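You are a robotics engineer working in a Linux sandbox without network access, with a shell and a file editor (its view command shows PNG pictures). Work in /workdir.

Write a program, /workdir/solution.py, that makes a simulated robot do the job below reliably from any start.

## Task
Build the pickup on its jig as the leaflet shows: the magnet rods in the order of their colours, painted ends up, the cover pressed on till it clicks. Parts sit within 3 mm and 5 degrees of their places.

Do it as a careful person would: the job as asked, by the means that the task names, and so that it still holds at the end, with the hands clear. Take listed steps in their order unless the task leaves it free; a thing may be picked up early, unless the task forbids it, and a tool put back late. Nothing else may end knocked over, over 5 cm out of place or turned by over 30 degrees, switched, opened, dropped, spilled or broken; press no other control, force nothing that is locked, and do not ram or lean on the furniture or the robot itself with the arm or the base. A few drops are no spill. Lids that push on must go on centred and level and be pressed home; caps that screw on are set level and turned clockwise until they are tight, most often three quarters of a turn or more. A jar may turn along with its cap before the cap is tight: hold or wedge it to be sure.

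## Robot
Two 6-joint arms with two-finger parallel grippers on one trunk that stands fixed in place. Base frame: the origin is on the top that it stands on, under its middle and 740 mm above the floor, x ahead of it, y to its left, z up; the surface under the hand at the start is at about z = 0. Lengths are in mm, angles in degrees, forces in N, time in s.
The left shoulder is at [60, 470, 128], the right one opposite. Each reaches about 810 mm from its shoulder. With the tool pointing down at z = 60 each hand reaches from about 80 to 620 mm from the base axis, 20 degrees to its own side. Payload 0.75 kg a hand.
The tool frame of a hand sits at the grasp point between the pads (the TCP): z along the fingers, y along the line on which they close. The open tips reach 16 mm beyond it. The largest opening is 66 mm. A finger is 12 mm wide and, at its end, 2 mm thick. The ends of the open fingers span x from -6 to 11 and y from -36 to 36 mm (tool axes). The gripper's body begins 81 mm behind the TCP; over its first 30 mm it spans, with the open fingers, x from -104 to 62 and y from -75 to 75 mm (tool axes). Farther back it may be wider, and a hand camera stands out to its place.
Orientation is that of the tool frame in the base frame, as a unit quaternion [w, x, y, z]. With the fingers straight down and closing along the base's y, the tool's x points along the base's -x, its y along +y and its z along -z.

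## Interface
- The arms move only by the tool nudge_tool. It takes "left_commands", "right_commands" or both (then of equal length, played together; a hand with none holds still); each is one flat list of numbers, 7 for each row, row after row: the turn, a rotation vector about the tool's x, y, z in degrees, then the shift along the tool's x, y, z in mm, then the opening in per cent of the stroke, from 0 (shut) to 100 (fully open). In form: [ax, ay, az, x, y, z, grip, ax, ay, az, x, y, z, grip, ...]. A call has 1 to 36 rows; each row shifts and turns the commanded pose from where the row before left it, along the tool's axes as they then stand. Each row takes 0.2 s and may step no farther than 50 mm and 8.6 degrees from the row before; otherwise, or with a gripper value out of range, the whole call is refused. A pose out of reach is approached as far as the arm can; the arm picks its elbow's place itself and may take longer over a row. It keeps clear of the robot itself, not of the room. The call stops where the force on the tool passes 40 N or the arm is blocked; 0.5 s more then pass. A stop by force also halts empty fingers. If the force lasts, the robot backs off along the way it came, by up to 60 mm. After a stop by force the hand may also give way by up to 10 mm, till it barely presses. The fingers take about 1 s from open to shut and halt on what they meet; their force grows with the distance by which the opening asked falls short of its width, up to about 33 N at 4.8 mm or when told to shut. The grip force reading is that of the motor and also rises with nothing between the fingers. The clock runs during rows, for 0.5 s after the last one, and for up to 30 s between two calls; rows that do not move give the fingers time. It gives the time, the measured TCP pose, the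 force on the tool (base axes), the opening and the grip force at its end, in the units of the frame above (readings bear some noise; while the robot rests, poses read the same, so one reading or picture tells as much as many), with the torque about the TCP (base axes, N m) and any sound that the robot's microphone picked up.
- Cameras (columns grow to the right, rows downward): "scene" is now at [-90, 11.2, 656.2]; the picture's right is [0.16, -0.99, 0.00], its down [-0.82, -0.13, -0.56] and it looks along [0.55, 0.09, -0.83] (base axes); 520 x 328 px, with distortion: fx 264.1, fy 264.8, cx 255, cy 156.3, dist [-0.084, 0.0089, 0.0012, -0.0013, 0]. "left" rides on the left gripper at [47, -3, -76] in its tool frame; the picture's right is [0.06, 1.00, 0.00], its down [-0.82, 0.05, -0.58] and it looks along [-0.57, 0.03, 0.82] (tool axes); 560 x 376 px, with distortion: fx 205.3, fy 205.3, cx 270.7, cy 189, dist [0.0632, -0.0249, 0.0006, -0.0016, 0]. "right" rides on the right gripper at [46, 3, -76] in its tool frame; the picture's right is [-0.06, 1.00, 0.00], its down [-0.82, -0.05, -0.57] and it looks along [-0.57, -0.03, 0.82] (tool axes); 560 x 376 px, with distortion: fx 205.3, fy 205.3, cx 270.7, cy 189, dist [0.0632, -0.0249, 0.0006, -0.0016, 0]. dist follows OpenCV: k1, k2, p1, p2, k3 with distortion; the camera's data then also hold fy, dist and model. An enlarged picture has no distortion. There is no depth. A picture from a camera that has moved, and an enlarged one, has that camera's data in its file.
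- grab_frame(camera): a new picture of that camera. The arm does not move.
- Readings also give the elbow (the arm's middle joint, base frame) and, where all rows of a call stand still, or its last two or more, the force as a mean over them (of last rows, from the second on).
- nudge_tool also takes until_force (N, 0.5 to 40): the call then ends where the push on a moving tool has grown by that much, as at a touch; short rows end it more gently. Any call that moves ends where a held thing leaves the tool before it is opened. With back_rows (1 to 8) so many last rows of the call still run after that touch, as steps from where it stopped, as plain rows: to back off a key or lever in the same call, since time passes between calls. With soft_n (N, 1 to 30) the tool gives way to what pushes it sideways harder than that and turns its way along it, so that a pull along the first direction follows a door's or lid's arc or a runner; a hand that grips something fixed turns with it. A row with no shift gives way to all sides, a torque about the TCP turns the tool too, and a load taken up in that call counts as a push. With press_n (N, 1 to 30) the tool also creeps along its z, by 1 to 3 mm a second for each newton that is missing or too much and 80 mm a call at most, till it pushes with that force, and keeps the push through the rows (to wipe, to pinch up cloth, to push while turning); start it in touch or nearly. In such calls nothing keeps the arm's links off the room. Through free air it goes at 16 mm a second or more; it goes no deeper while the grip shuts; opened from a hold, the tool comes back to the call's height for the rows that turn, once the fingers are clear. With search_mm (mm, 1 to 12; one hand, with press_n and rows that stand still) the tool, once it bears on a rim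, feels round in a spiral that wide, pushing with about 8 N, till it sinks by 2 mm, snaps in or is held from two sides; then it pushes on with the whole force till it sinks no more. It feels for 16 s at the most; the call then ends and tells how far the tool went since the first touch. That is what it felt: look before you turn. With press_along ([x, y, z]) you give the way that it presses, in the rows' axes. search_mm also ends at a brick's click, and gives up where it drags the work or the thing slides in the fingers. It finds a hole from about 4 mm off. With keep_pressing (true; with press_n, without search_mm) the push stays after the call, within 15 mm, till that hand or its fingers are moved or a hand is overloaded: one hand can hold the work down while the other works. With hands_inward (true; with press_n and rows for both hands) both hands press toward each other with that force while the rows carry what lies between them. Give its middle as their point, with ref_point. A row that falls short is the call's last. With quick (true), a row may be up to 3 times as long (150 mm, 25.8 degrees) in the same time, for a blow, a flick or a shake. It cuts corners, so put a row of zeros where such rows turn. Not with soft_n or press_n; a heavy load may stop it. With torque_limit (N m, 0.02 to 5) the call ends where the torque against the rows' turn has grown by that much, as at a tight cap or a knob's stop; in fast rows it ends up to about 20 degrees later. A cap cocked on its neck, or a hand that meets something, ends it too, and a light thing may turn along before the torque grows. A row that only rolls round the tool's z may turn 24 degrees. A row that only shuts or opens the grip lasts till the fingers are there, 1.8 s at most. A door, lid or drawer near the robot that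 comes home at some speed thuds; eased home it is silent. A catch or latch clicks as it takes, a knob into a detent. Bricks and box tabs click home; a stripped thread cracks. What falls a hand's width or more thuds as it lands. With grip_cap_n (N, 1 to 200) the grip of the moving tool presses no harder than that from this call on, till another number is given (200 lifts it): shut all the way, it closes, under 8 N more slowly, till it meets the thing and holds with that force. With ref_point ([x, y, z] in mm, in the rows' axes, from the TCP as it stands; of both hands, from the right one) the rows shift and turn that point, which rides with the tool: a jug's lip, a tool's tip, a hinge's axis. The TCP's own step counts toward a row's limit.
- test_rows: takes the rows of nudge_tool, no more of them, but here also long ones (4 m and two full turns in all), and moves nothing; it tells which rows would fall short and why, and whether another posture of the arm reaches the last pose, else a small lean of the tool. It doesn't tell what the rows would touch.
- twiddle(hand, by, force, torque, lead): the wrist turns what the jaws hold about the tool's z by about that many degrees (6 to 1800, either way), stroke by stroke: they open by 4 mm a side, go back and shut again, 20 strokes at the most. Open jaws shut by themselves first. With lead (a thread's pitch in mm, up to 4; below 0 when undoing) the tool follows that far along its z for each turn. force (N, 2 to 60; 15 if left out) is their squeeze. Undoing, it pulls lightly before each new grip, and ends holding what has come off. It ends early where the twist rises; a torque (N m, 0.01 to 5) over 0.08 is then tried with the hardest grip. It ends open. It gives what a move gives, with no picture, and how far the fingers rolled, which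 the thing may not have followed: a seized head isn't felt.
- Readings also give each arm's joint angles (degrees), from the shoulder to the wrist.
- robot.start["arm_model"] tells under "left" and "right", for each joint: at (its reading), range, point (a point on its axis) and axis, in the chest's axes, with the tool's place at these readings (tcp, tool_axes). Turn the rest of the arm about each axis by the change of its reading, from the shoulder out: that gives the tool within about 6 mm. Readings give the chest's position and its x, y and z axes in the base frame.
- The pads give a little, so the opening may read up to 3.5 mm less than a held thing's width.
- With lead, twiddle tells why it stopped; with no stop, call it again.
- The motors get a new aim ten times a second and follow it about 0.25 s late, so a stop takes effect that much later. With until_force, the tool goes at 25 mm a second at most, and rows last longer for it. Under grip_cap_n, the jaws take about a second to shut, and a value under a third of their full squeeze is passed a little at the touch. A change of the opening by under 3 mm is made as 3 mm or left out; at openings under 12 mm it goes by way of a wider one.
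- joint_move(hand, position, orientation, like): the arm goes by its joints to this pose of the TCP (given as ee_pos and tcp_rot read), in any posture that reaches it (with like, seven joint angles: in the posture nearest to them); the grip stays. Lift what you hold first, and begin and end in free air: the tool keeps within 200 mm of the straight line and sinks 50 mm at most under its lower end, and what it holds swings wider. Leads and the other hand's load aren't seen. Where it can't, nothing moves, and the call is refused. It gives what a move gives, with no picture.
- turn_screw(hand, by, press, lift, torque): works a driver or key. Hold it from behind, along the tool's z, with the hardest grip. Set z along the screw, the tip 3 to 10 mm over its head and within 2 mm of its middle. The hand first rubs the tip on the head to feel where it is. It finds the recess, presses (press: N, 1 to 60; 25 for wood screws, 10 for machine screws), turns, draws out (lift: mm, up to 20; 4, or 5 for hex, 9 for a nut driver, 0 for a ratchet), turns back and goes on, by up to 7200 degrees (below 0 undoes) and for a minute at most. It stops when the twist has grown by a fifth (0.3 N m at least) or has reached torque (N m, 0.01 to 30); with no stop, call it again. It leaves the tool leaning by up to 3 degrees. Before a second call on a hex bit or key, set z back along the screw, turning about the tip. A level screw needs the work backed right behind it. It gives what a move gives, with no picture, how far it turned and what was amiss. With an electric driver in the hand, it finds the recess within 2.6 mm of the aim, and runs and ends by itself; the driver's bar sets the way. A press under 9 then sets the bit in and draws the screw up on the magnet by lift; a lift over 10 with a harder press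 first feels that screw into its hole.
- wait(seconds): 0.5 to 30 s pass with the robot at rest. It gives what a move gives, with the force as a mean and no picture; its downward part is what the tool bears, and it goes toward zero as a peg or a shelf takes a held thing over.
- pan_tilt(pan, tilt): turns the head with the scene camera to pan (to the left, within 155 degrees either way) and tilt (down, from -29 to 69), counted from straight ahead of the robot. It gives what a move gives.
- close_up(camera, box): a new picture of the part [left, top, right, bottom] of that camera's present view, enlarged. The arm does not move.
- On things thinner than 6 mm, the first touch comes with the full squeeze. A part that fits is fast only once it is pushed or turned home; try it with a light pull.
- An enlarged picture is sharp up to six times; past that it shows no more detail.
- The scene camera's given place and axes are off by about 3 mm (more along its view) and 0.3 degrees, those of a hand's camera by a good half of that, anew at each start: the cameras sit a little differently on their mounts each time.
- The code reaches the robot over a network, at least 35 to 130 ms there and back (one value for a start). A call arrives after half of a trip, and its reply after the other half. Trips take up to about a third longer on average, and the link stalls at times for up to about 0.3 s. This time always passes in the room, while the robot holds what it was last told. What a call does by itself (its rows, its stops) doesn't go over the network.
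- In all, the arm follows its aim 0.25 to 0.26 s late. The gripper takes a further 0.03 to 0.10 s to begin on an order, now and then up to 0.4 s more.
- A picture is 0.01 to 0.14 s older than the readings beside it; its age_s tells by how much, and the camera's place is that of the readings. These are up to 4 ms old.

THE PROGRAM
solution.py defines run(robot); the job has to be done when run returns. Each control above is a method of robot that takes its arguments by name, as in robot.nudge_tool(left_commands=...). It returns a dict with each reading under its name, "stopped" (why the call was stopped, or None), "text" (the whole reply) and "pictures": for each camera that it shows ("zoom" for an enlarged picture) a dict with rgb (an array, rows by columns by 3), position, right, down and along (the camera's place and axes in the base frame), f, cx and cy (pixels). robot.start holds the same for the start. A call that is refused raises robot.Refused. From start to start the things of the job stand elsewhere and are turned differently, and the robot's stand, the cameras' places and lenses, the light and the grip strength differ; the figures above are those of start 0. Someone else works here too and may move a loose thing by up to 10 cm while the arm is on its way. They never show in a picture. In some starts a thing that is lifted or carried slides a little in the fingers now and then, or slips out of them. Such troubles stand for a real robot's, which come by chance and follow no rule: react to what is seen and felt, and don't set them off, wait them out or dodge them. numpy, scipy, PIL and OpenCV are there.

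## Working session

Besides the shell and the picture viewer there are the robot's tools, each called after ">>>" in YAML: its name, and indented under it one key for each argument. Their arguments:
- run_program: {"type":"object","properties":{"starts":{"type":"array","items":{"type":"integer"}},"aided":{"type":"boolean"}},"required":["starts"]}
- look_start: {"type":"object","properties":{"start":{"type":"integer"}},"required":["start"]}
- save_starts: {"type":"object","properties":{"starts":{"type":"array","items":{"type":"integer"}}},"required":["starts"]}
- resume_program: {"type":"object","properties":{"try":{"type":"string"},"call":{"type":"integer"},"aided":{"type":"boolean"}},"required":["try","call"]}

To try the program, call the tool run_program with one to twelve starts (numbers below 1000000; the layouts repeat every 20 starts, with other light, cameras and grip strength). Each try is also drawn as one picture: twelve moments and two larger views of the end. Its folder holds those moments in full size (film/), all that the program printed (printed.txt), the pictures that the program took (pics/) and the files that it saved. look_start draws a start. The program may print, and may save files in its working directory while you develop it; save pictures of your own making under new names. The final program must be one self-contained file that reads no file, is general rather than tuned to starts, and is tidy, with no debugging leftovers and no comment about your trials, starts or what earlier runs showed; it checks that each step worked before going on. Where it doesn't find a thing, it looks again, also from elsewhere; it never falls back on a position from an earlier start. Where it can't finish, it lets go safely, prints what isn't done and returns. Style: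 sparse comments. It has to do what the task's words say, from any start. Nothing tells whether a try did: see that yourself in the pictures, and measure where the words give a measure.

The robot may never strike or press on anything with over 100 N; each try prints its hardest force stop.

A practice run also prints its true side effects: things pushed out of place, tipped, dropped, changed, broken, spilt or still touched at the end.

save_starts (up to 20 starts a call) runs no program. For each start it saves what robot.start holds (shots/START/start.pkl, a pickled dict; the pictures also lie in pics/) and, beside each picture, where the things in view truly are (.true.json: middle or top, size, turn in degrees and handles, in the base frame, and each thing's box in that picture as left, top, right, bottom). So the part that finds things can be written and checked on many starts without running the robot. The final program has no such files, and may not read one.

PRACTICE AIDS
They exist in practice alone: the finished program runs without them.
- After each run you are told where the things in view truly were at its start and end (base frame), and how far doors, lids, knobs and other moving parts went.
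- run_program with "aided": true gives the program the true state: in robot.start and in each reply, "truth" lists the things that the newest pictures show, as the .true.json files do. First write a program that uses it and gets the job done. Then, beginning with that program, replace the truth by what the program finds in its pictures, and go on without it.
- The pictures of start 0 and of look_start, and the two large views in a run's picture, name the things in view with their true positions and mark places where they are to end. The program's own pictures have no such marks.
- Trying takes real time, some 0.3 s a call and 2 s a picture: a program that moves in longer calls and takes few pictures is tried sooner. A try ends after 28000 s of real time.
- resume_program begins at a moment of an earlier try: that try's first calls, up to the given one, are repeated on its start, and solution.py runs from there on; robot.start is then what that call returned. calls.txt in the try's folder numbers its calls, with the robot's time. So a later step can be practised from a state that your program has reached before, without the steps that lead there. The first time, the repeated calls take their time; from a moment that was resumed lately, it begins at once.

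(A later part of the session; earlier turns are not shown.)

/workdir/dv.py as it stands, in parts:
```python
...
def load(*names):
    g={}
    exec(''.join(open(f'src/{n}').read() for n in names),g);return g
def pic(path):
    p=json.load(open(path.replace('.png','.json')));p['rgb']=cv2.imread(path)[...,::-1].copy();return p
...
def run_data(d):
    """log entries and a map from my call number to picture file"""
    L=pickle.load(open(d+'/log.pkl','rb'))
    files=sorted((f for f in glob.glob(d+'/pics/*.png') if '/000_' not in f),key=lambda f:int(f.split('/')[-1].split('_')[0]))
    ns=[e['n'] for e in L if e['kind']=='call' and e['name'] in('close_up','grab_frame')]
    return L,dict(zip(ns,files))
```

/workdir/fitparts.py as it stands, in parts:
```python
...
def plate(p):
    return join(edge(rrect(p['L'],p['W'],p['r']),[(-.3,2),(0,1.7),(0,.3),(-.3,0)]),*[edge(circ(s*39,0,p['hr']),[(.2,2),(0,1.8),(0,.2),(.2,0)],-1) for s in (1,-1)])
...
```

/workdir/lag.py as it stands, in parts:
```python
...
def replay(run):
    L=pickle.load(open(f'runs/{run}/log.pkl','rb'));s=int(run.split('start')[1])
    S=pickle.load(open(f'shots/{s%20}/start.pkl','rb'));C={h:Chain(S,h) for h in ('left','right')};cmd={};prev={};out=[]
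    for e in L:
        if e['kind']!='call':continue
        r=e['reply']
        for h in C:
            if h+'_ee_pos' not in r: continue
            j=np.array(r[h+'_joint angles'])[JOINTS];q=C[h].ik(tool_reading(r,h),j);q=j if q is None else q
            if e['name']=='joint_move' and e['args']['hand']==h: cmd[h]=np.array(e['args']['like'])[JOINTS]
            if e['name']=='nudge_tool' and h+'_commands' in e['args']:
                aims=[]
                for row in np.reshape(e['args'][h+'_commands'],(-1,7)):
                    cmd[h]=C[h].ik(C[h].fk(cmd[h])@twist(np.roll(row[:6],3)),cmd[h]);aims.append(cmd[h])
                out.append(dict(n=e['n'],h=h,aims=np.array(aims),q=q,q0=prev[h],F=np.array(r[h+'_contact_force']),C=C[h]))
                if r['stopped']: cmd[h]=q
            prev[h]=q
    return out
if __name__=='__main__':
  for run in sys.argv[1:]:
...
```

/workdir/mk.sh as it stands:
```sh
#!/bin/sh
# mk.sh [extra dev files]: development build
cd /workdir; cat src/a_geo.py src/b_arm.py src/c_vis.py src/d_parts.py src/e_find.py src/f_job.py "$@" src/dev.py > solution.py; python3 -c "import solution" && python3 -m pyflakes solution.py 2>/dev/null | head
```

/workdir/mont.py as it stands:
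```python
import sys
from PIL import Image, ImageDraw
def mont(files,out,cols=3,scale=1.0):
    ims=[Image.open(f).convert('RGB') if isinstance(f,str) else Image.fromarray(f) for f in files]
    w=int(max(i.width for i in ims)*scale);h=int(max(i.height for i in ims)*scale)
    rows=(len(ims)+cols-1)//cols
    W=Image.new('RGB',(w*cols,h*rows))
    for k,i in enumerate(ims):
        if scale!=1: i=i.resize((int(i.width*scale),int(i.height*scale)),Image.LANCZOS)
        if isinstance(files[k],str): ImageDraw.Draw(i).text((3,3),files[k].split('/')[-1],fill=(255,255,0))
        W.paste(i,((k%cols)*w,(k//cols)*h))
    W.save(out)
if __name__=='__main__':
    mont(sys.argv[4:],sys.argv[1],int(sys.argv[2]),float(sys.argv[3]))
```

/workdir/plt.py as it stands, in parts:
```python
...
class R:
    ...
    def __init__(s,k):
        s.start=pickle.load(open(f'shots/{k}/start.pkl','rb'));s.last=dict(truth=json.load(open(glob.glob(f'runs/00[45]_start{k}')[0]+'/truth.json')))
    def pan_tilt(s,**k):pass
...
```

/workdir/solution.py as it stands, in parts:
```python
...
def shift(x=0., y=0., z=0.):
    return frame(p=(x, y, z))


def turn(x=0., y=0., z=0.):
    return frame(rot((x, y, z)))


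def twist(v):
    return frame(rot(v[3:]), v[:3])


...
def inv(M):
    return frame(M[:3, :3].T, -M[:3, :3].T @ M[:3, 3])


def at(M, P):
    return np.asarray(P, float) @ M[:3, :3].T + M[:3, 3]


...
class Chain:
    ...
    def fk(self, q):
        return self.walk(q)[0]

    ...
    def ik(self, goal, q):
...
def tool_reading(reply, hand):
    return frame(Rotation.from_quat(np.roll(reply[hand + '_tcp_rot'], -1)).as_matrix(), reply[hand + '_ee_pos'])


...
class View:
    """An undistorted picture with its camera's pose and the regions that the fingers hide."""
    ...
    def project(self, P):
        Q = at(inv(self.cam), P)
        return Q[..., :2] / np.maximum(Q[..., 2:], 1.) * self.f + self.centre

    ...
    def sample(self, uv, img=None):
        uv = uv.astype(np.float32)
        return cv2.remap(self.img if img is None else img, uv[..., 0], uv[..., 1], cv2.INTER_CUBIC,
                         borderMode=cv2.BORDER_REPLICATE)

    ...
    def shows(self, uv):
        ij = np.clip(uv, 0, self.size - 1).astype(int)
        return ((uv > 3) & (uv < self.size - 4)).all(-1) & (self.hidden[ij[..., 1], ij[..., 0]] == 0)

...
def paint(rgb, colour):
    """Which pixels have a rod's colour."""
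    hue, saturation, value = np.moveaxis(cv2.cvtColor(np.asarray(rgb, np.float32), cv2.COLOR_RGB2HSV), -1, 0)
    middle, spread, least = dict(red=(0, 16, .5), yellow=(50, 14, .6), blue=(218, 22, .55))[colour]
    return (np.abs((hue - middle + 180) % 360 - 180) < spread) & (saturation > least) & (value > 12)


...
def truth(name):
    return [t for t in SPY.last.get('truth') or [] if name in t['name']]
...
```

View /tmp/m1.png

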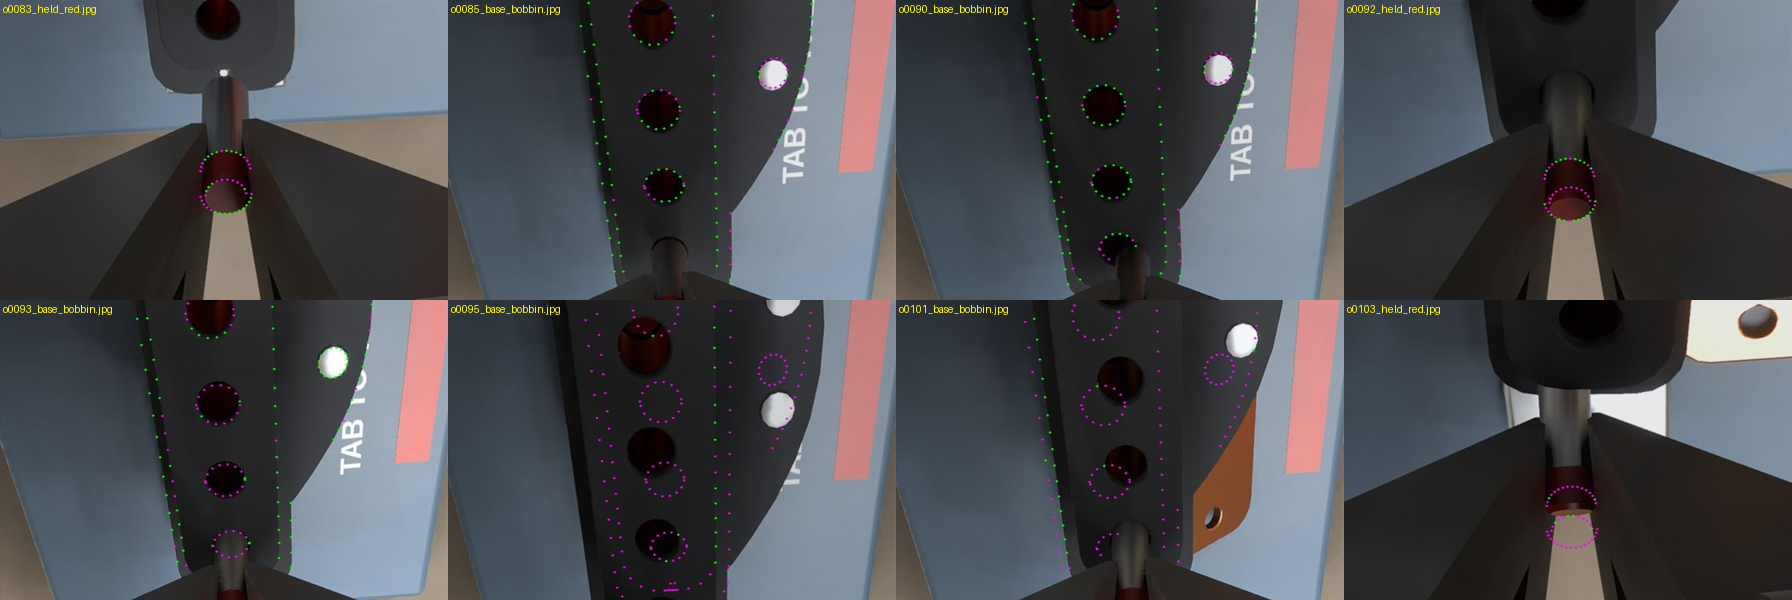

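```bash
cd /workdir
cat lag.py; cat > aims.py <<'E'
from dv import *
import solution as S
def replay(d):
    """per nudge call: n, hand, aim before, list of aims, q before, q after"""
    L=pickle.load(open(d+'/log.pkl','rb'));k=int(d.split('start')[1])%20
    st=pickle.load(open(f'shots/{k}/start.pkl','rb'))
    ch={h:S.Chain(st,h) for h in('left','right')};aim={};q={};out=[]
    for e in L:
        if e['kind']!='call' or e['name'] not in('nudge_tool','joint_move'): continue
        a,r=e['args'],e['reply']
        h=a.get('hand') or ('left' if 'left_commands' in a else 'right')
        qn=ch[h].ik(S.tool_reading(r,h),np.array(r[h+'_joint angles'])[S.JOINTS])
        if e['name']=='joint_move': aim[h]=np.array(a['like'])[S.JOINTS];q[h]=qn;continue
        A=[aim[h]];M=ch[h].fk(aim[h])
        for row in np.reshape(a[h+'_commands'],(-1,7)):
            M=M@S.twist(np.roll(row[:6],3));x=ch[h].ik(M,A[-1]);A.append(A[-1] if x is None else x)
        out.append(dict(n=e['n'],hand=h,A=np.array(A),q0=q[h],q1=qn,chain=ch[h],stopped=r['stopped'],t=r['time_s']))
        aim[h]=qn if r['stopped'] else A[-1];q[h]=qn
    return out
if __name__=='__main__':
    for s in (19,3,12):
        for c in replay(f'runs/015_start{s}'):
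            if (s==19 and 84<=c['n']<=89) or (s==3 and 118<=c['n']<=125) or (s==12 and 85<=c['n']<=91):
                print(s,c['n'],len(c['A'])-1,'daim',c['A'][-1]-c['A'][0],'dq',c['q1']-c['q0'],'aim-q',c['A'][-1]-c['q1'])
E
python3 aims.py
```

```text
from dv import *
G=load('a_geo.py','b_arm.py','c_vis.py');globals().update(G)
def replay(run):
    L=pickle.load(open(f'runs/{run}/log.pkl','rb'));s=int(run.split('start')[1])
    S=pickle.load(open(f'shots/{s%20}/start.pkl','rb'));C={h:Chain(S,h) for h in ('left','right')};cmd={};prev={};out=[]
    for e in L:
        if e['kind']!='call':continue
        r=e['reply']
        for h in C:
            if h+'_ee_pos' not in r: continue
            j=np.array(r[h+'_joint angles'])[JOINTS];q=C[h].ik(tool_reading(r,h),j);q=j if q is None else q
            if e['name']=='joint_move' and e['args']['hand']==h: cmd[h]=np.array(e['args']['like'])[JOINTS]
            if e['name']=='nudge_tool' and h+'_commands' in e['args']:
                aims=[]
                for row in np.reshape(e['args'][h+'_commands'],(-1,7)):
                    cmd[h]=C[h].ik(C[h].fk(cmd[h])@twist(np.roll(row[:6],3)),cmd[h]);aims.append(cmd[h])
                out.append(dict(n=e['n'],h=h,aims=np.array(aims),q=q,q0=prev[h],F=np.array(r[h+'_contact_force']),C=C[h]))
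                if r['stopped']: cmd[h]=q
            prev[h]=q
    return out
if __name__=='__main__':
  for run in sys.argv[1:]:
    for o in replay(run):
        if len(o['aims'])>1: print(o['n'],o['h'][0],'q',o['q'][1:3].round(),'dq',(o['q']-o['q0']).round(1),'lead-q',o['aims'][-2]-o['q'],'rest-q',(o['aims'][-1]-o['q'])[1:3])
19 84 6 daim [ 0.22  0.61  1.85 -0.51 -3.08  0.7 ] dq [ 0.21  0.55  2.09 -0.74 -2.96  0.8 ] aim-q [ 0.06 -1.14 -0.83  0.16 -0.13  0.19]
19 86 1 daim [ 0.   -0.    0.    0.07 -0.37 -0.  ] dq [ 0.03  0.03 -0.15  0.   -0.3   0.11] aim-q [ 0.03 -1.17 -0.68  0.22 -0.21  0.08]
19 87 1 daim [ 0.   -0.    0.    0.35  0.1  -0.  ] dq [-0.   -0.03  0.05  0.2  -0.15  0.16] aim-q [ 0.03 -1.14 -0.73  0.37  0.04 -0.08]
19 88 1 daim [ 0.   -0.    0.    0.21  0.16 -0.  ] dq [-0.04  0.01 -0.14  0.39  0.47 -0.12] aim-q [ 0.07 -1.15 -0.59  0.19 -0.28  0.04]
19 89 11 daim [ 0.    1.26  0.    0.   -0.   -0.  ] dq [ 0.04  0.78 -0.36  0.18 -0.12  0.12] aim-q [ 0.03 -0.66 -0.23  0.01 -0.15 -0.08]
3 120 6 daim [ 0.08  0.22  2.55 -0.13 -3.95 -0.16] dq [-0.07  0.    2.19 -0.04 -3.65 -0.75] aim-q [ 0.1  -0.94 -0.49  0.07 -0.17  0.22]
3 122 4 daim [ 0.    0.53  0.   -0.2   0.37  0.  ] dq [ 0.    0.83  0.02 -0.04  0.23  0.08] aim-q [ 0.09 -1.24 -0.52 -0.09 -0.02  0.14]
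3 123 4 daim [-0.   -0.35 -0.    0.16 -0.1  -0.  ] dq [ 0.06 -0.55 -0.05 -0.    0.17  0.17] aim-q [ 0.04 -1.04 -0.47  0.07 -0.3  -0.03]
3 124 1 daim [-0.   -0.    0.    0.05 -0.18 -0.  ] dq [-0.05 -0.02  0.05  0.17 -0.23 -0.13] aim-q [ 0.09 -1.02 -0.52 -0.05 -0.24  0.1 ]
3 125 11 daim [ 0.    1.19  0.   -0.   -0.    0.  ] dq [ 0.04  0.54 -0.03 -0.15 -0.31  0.07] aim-q [ 0.04 -0.37 -0.49  0.1   0.07  0.03]
12 85 6 daim [ 0.18  0.32  2.4  -0.09 -3.64  0.16] dq [ 0.07  0.36  2.21 -0.37 -3.96  0.53] aim-q [-0.05 -1.37 -0.5   0.15  0.26 -0.4 ]
12 87 1 daim [-0.   -0.    0.    0.14  0.23 -0.  ] dq [ 0.01 -0.03  0.08  0.31  0.19 -0.11] aim-q [-0.07 -1.34 -0.58 -0.02  0.3  -0.29]
12 88 1 daim [-0.   -0.    0.    0.09  0.22 -0.  ] dq [-0.06  0.05 -0.09  0.03  0.32 -0.14] aim-q [-0.01 -1.39 -0.48  0.05  0.21 -0.16]
12 89 1 daim [ 0.   -0.    0.    0.18  0.09 -0.  ] dq [ 0.05 -0.03  0.01  0.05  0.37  0.21] aim-q [-0.06 -1.36 -0.49  0.18 -0.08 -0.36]
12 90 1 daim [ 0.   -0.    0.    0.06 -0.18 -0.  ] dq [-0.01 -0.04  0.07  0.05 -0.18 -0.04] aim-q [-0.05 -1.31 -0.57  0.18 -0.08 -0.32]
12 91 10 daim [ 0.    1.27  0.   -0.   -0.   -0.  ] dq [-0.    1.15 -0.23 -0.11 -0.19  0.08] aim-q [-0.05 -1.19 -0.34  0.29  0.12 -0.4 ]
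```

```bash
cd /workdir; for s in 12 15 19 7 0 3; do echo == $s; grep -E "held|foot|grasp miss|check|offset" runs/015_start$s/say.txt | awk '/grasp miss/{print;k=0;next} /held/{if(k++<2)print;next} /offset/{o=$0;next} /foot/{print}' | cut -c1-100 | head -22; done | grep -v "held plate" | head -90
```

```text
== 12
[20 25s] grasp miss [-0.31  0.49 -0.09  0.33 -0.15 -0.76]
[44 59s] grasp miss [ 0.73 -0.28  0.66  0.49  0.14  0.19]
[48 65s] held bobbin [ 0.29 -0.01 -0.01 -0.3   0.85 -0.47] 0.56
[51 70s] held bobbin [ 0.05  0.04  0.48  0.09 -1.71  0.06] 0.72
[76 111s] grasp miss [ 0.38  0.22  0.3  -0.16 -0.08 -0.07]
[80 117s] foot 0.8 58.32 0.43
[80 117s] held red rod [-0.98  0.03  0.03 -0.    0.77 -0.  ] 0.75
[84 122s] held red rod [-0.05  0.01 -0.05 -0.   -0.03 -0.  ] 0.68
== 15
[19 24s] grasp miss [ 0.31  0.52 -0.14  0.54 -0.08 -0.55]
[60 84s] grasp miss [-0.31  1.01  0.32 -0.35  0.18  0.06]
[64 90s] held bobbin [ 0.74 -0.   -3.43 -0.45 -2.12  0.05] 0.68
[66 96s]    !! nudge_tool stopped in row 3 (right hand): the held thing left the tool; the commanded
[72 104s] TILTED {'name': 'wound bobbin', 'centre': [257.0, -11.0, 39.0], 'size': [88.0, 30.0, 15.0]
[79 116s] TILTED {'name': 'wound bobbin', 'centre': [257.0, -11.0, 39.0], 'size': [88.0, 30.0, 15.0]
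[86 129s] TILTED {'name': 'wound bobbin', 'centre': [257.0, -11.0, 39.0], 'size': [88.0, 30.0, 15.0]
== 19
[19 24s] grasp miss [ 0.45 -0.98 -0.54  0.13 -0.09  0.06]
[44 56s] grasp miss [ 0.89 -0.99 -0.    0.3   0.23  0.21]
[48 62s] held bobbin [ 0.22  0.03 -2.52 -0.16  1.51 -0.07] 0.68
[51 66s] held bobbin [ 0.06  0.06  0.48 -0.14 -0.99  0.08] 0.81
[75 104s] grasp miss [-0.53  0.87 -0.37 -0.3  -0.17  0.17]
[79 110s] foot 0.8 12.25 3.08
[79 110s] held red rod [ 0.29  0.03  0.13 -0.01  0.8  -0.  ] 0.59
[83 114s] held red rod [ 0.02 -0.03 -0.05  0.   -0.01  0.  ] 0.55
[110 166s] TILTED {'name': 'short magnet rod', 'centre': [192.0, 19.0, 26.0], 'size': [5.0, 5.0, 18.
[117 178s] TILTED {'name': 'short magnet rod', 'centre': [192.0, 19.0, 26.0], 'size': [5.0, 5.0, 18.
[128 196s] grasp miss [ -5.06   0.35 -11.24   0.57  -0.96  -0.68]
[133 201s] grasp miss [ -5.     0.46 -11.12   0.65  -0.59  -1.15]
[138 207s] grasp miss [ -4.61   0.38 -12.13   1.03  -0.21  -0.61]
[146 220s] TILTED {'name': 'short magnet rod', 'centre': [192.0, 18.0, 26.0], 'size': [5.0, 5.0, 18.
== 7
[4 4s] TILTED {'name': 'white pickup cover', 'centre': [332.0, 258.0, 14.0], 'size': [71.0, 19.0, 14
[21 24s] grasp miss [-2.07  0.39 -0.4  -0.04 -0.12 -0.01]
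[25 26s] grasp miss [-0.99  0.53 -0.62 -0.09  0.18 -0.4 ]
[54 64s] grasp miss [-2.68 -0.69 -0.64  0.2  -0.37 -0.24]
[56 65s] grasp miss [-1.36  0.3  -0.65 -0.01 -0.02 -0.05]
[60 71s] held bobbin [-0.09 -0.    0.22 -0.14  0.47 -0.03] 0.63
[63 75s] held bobbin [ 0.05  0.05  0.53 -0.04 -1.2   0.09] 0.74
[75 92s] TILTED {'name': 'white pickup cover', 'centre': [332.0, 258.0, 14.0], 'size': [71.0, 19.0, 
[89 113s] grasp miss [-0.86  0.72  0.48  0.05  0.25  0.08]
[93 119s] foot 1.4 43.3 1.98
[93 119s] held red rod [-0.57  0.06  0.11  0.    1.4   0.  ] 0.66
[97 124s] held red rod [ 0.13  0.    0.09  0.01 -0.01 -0.  ] 0.66
[113 143s] TILTED {'name': 'white pickup cover', 'centre': [332.0, 258.0, 14.0], 'size': [71.0, 19.0
[115 144s] TILTED {'name': 'white pickup cover', 'centre': [332.0, 258.0, 14.0], 'size': [71.0, 19.0
[117 145s] TILTED {'name': 'white pickup cover', 'centre': [332.0, 258.0, 14.0], 'size': [71.0, 19.0
== 0
[18 24s] grasp miss [0.6  0.72 0.88 0.04 0.04 0.06]
[44 59s] grasp miss [-1.04  0.55  0.16 -0.11  0.14  0.31]
[48 65s] held bobbin [ 0.7   0.01 -0.02 -0.07 -0.2   0.08] 0.66
[51 74s] held bobbin [-0.07  0.02  0.78  0.35  1.04 -0.1 ] 0.77
[70 102s] grasp miss [-0.48  0.15  0.8   0.02 -0.09 -0.02]
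[74 109s] foot 1.6 17.57 0.64
[74 109s] held red rod [-0.55 -0.11 -0.3   0.02  1.59  0.  ] 0.73
[78 113s] held red rod [ 0.07  0.   -0.02 -0.   -0.01  0.  ] 0.59
== 3
[19 24s] grasp miss [ 0.29 -0.3   0.52 -0.15 -0.04  0.11]
[45 59s] grasp miss [ 0.32  0.02  0.71 -0.04  0.29  0.31]
[49 65s] held bobbin [ 0.6   0.07  0.38 -0.13  0.64 -0.05] 0.58
[52 72s] held bobbin [ 0.16  0.05  0.89  0.67 -3.1  -0.1 ] 0.68
[76 114s] grasp miss [-1.55  1.34 -0.47 -0.27 -0.34  0.45]
[78 116s] grasp miss [-0.5   0.78 -0.66 -0.11 -0.03  0.39]
[82 121s] foot 0.8 93.45 1.19
[82 121s] held red rod [ 0.62  0.07 -0.51 -0.01  0.79 -0.  ] 0.73
[86 126s] held red rod [ 0.25 -0.02  0.21  0.   -0.02 -0.  ] 0.61
[108 158s] grasp miss [-2.14  1.57 -0.72  0.17 -0.12 -0.13]
[111 160s] grasp miss [-0.71  0.41 -0.11  0.52  0.28 -0.52]
[115 166s] foot 0.8 75.93 1.13
[115 166s] held red rod [-0.03  0.06 -0.63  0.    0.79  0.  ] 0.7
[119 171s] held red rod [ 0.53 -0.   -0.18  0.   -0.02 -0.  ] 0.66
```

```bash
cd /workdir; cat > slip.py <<'E'
from dv import *
import solution as S
def track(d,name,lo,hi):
    L=pickle.load(open(d+'/log.pkl','rb'))
    for e in L:
        if e['kind']=='call' and lo<=e['n']<=hi and e['name']=='nudge_tool':
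            r=e['reply'];h='left' if 'left_commands' in e['args'] else 'right'
            for t in r.get('truth') or []:
                if name in t['name']: print(e['n'],r['time_s'],len(e['args'][h+'_commands'])//7,'in tool',S.at(S.inv(S.tool_reading(r,h)),t['centre']).round(1),t['tilt'],'gap',r[h+'_finger_gap'],r[h+'_grip_force'])
if __name__=='__main__':
    track('runs/015_start15','bobbin',59,67);print();track('runs/015_start19','bobbin',43,56)
E
python3 slip.py
```

```text
59 83.9 4 in tool [ 4.5  9.7 10.3] 0 gap 30.0 0.0
61 85.8 3 in tool [ 3.8 10.2 11.3] 0 gap 13.2 32.0
62 88.1 8 in tool [ 4.1 11.9 11.5] 0 gap 13.2 32.2
63 90.3 8 in tool [ 5.6 11.8 14.4] 2 gap 13.2 32.2
65 94.2 14 in tool [-2.8 12.  18.9] 3 gap 13.0 31.3
66 95.7 4 in tool [ 3.5 24.6 45.7] 46 gap 0.0 25.2
67 97.3 3 in tool [ 3.7 24.1 45.8] 46 gap 28.0 0.1

43 56.3 1 in tool [-1.3 -5.6 15.4] 0 gap 30.8 0.1
45 57.8 3 in tool [-1.4 -7.1 15.5] 0 gap 13.3 33.1
46 60.0 8 in tool [-1.9 -7.  15.7] 0 gap 13.3 33.3
47 62.2 8 in tool [-0.4 -6.9 18.9] 1 gap 13.3 32.9
49 64.5 8 in tool [-1.2 -8.  18.9] 1 gap 13.3 33.4
50 66.1 5 in tool [-1.3 -7.8 18.5] 0 gap 13.3 33.3
52 68.0 6 in tool [-1.5 -7.8 18.9] 0 gap 13.3 32.6
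54 69.6 4 in tool [-0.9 -7.4 18.7] 1 gap 13.3 32.8
55 72.6 12 in tool [-1.8 -7.4 18.4] 0 gap 13.3 32.7
```

```bash
cd /workdir; sed -n '/def run/,$p' runs/005_start15/solution.py | head -30; python3 - <<'E'
from dv import *
import solution as S
ims=[]
for s in (0,7,14,18):
    d=glob.glob(f'runs/00[45]_start{s}')[0]
    V=[S.View(pic(f)) for f in sorted(glob.glob(d+'/pics/00[4-9]_zoom.png'))]
    if s==0: print([(round(v.f),v.size) for v in V])
    X,Y=np.meshgrid(np.arange(480,-20,-1.),np.arange(350,-350,-1.),indexing='ij')
    P=np.stack([X,Y,np.full(X.shape,20.)],-1);out=np.zeros(X.shape+(3,),np.float32)
    for v in V:
        uv=v.project(P);ok=v.shows(uv);out[ok]=v.sample(uv,v.rgb.astype(np.float32))[ok]
    ims.append(np.clip(out,0,255).astype(np.uint8))
mont(ims,'/tmp/m1.png',2,1.3)
E
```

```text
def run(robot):
    s=robot.start
    T={}
    def note(r):
        t=r.get('truth')
        if isinstance(t,dict): t=t['things']
        for a in t or []: T[(a['name'],tuple(a['centre']))]=a
    note(s)
    cmds={}
    for h,sg in (('left',1),('right',-1)):
        d=np.array([200,sg*360,280])-np.array(s[h+'_ee_pos'])
        q=s[h+'_tcp_rot']; R=Rot.from_quat([q[1],q[2],q[3],q[0]]).as_matrix()
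        d=R.T@d/10
        cmds[h+'_commands']=[0,0,0,*map(float,d),100]*10
    r=robot.nudge_tool(**cmds)
    r=robot.pan_tilt(pan=0,tilt=56)
    r=robot.grab_frame(camera='scene'); note(r)
    p=r['pictures']['scene']
    def proj(P):
        d=np.array(P)-p['position']
        z=d@p['along']
        return p['cx']+p['f']*(d@p['right'])/z, p['cy']+p['f']*(d@p['down'])/z
    def cu(P,w):
        u,v=proj(P)
        v=max(v,w*0.63)
        r=robot.close_up(camera='scene',box=[u-w,v-w*0.63,u+w,v+w*0.63]); note(r)
    lf=[a for a in T.values() if 'leaflet' in a['name']][0]['centre']
    cu([lf[0]-20,lf[1],120],90)
    cu([lf[0]-60,lf[1]-125,70],43)
    for x in (150,340):
[(734, array([520, 327])), (1565, array([520, 327])), (729, array([520, 327])), (726, array([520, 327])), (742, array([520, 327])), (740, array([520, 327]))]
```

View /tmp/m1.png

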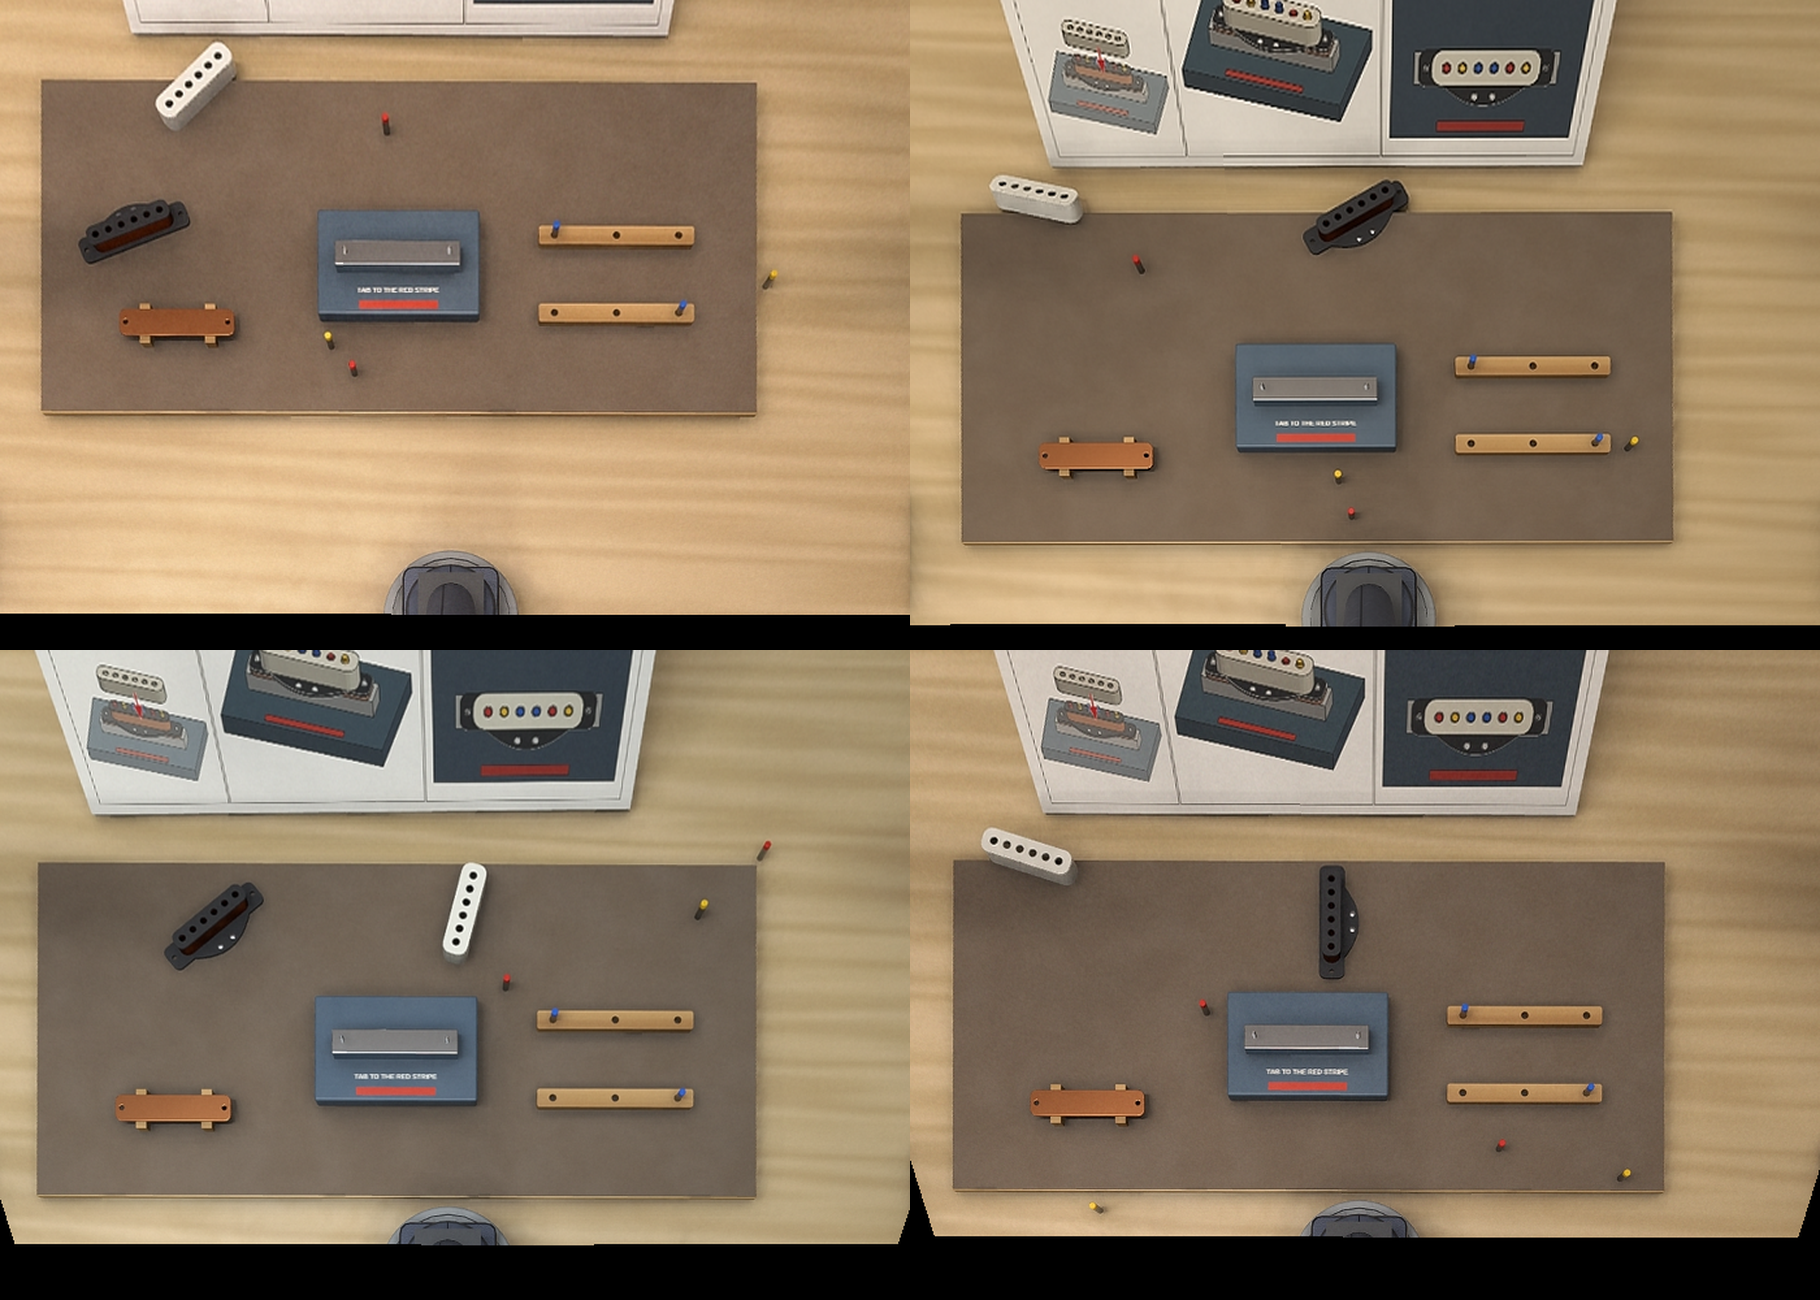

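```bash
cd /workdir; cat > sv0.py <<'E'
from dv import *
import solution as S
def tiles(d): return [S.View(pic(f)) for f in sorted(glob.glob(d+'/pics/00[6-9]_zoom.png'))]
DIRS=sorted(glob.glob('runs/00[45]_start*'),key=lambda d:int(d.split('start')[1]))
def mosaic(V):
    X,Y=np.meshgrid(np.arange(480,0,-1.),np.arange(350,-350,-1.),indexing='ij')
    P=np.stack([X,Y,np.full(X.shape,20.)],-1);out=np.zeros(X.shape+(3,),np.float32)
    for v in V:
        uv=v.project(P);ok=v.shows(uv);out[ok]=v.sample(uv,v.rgb.astype(np.float32))[ok]
    return out
if __name__=='__main__':
  st={}
  for d in DIRS:
    V=tiles(d);T=json.load(open(d+'/truth.json'));m=mosaic(V)
    px=m[m.min(2)>8];mean=np.exp(np.log(px).mean(0));st.setdefault('mean',[]).append(np.r_[mean,0,0,0][:3])
    m=m/mean*[145,122,96];eye=V[0].cam[:3,3]
    hsv=cv2.cvtColor(cv2.GaussianBlur(m.astype(np.float32),(0,0),.7),cv2.COLOR_RGB2HSV)
    def ij(P):
        P=np.array(P,float);Q=eye+(P-eye)*(20-eye[2])/(P[2]-eye[2]);return int(round(480-Q[0])),int(round(350-Q[1]))
    def add(n,P,best=0):
        i,j=ij(P)
        if best:
            w=hsv[i-7:i+8,j-7:j+8].reshape(-1,3);w=w[S.paint(cv2.cvtColor(w[None],cv2.COLOR_HSV2RGB),n)[0]];
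            st.setdefault(n+'_area',[]).append([len(w)]*3)
            if len(w)==0: return
            x=w[np.argsort(-w[:,1]*w[:,2])[:8]].copy();x[:,0]=(x[:,0]+60)%360-60;x=x.mean(0)
        else: x=np.median(hsv[max(i-1,0):i+2,j-1:j+2].reshape(-1,3),0)
        st.setdefault(n,[]).append(x)
    for t in T:
        c=t['centre'];top=t['foot_top_z'][1];n=t['name'];M=S.shift(*c)@S.turn(z=t['yaw'])
        if 'rod' in n: add(dict(s='red',m='yellow',l='blue')[n[0]],[*c[:2],top-1],1)
        if 'plate' in n: add('plate',[*c[:2],top])
        if 'jig' in n:
            add('jig',[c[0]+28,c[1],23]);add('stripe',[c[0]-33,c[1],23]);add('bar',[*c[:2],35]);add('rack',[c[0]+25,c[1]-145,16]);add('board',[c[0]+60,c[1]+100,9]);add('table',[c[0]-130,c[1]+150,0]);add('table2',[c[0]+100,320,0])
        if 'cover' in n: add('coverish',[*c[:2],top]);i,j=ij([*c[:2],top]);w=hsv[i-12:i+12,j-12:j+12].reshape(-1,3);st.setdefault('cover',[]).append(np.median(w[np.argsort(-w[:,2])[:100]],0))
        if 'bobbin' in n: add('bobbin',[*c[:2],top])
  for k,v in st.items(): v=np.array(v);print(k,len(v),np.nanmin(v,0),np.nanmedian(v,0),np.nanmax(v,0))
E
python3 sv0.py
```

```text
mean 22 [120.69 108.12  84.23] [143.71 123.68  98.92] [183.79 165.73 133.04]
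plate 22 [ 21.69   0.66 125.8 ] [ 22.53   0.67 159.89] [ 23.5    0.68 192.08]
bobbin 22 [ 3.59  0.06 21.46] [18.23  0.11 49.51] [348.97   0.76  93.99]
yellow_area 43 [11 11 11] [33. 33. 33.] [45 45 45]
yellow 43 [ 42.16   0.64 196.22] [ 43.67   0.74 226.9 ] [ 50.61   0.79 270.31]
blue_area 44 [2 2 2] [8. 8. 8.] [13 13 13]
blue 44 [220.     0.58 147.31] [221.81   0.61 160.87] [223.1    0.65 174.21]
red_area 44 [20 20 20] [40.5 40.5 40.5] [53 53 53]
red 44 [  3.5    0.67 163.95] [  4.52   0.73 187.8 ] [  9.17   0.8  213.82]
coverish 22 [32.56  0.1  27.75] [ 34.49   0.17 214.44] [ 39.56   0.44 250.3 ]
cover 22 [ 13.86   0.09 201.62] [ 34.03   0.14 232.45] [ 40.13   0.19 257.43]
jig 22 [199.68   0.12  99.41] [208.57   0.16 106.34] [212.81   0.21 115.85]
stripe 22 [ 5.12  0.11 99.76] [  7.06   0.64 188.78] [330.75   0.73 214.34]
bar 22 [ 19.89   0.08 104.36] [ 26.44   0.16 122.19] [ 30.55   0.17 141.66]
rack 22 [ 29.21   0.43 111.41] [ 30.94   0.54 179.57] [ 31.87   0.57 202.68]
board 22 [25.6   0.29 87.76] [ 27.9    0.34 122.37] [ 29.49   0.36 130.96]
table 22 [ 32.37   0.37 191.99] [ 33.56   0.4  210.02] [ 34.2    0.41 228.32]
table2 22 [ 25.64   0.31 106.85] [ 29.51   0.36 118.12] [ 35.04   0.44 211.61]
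```

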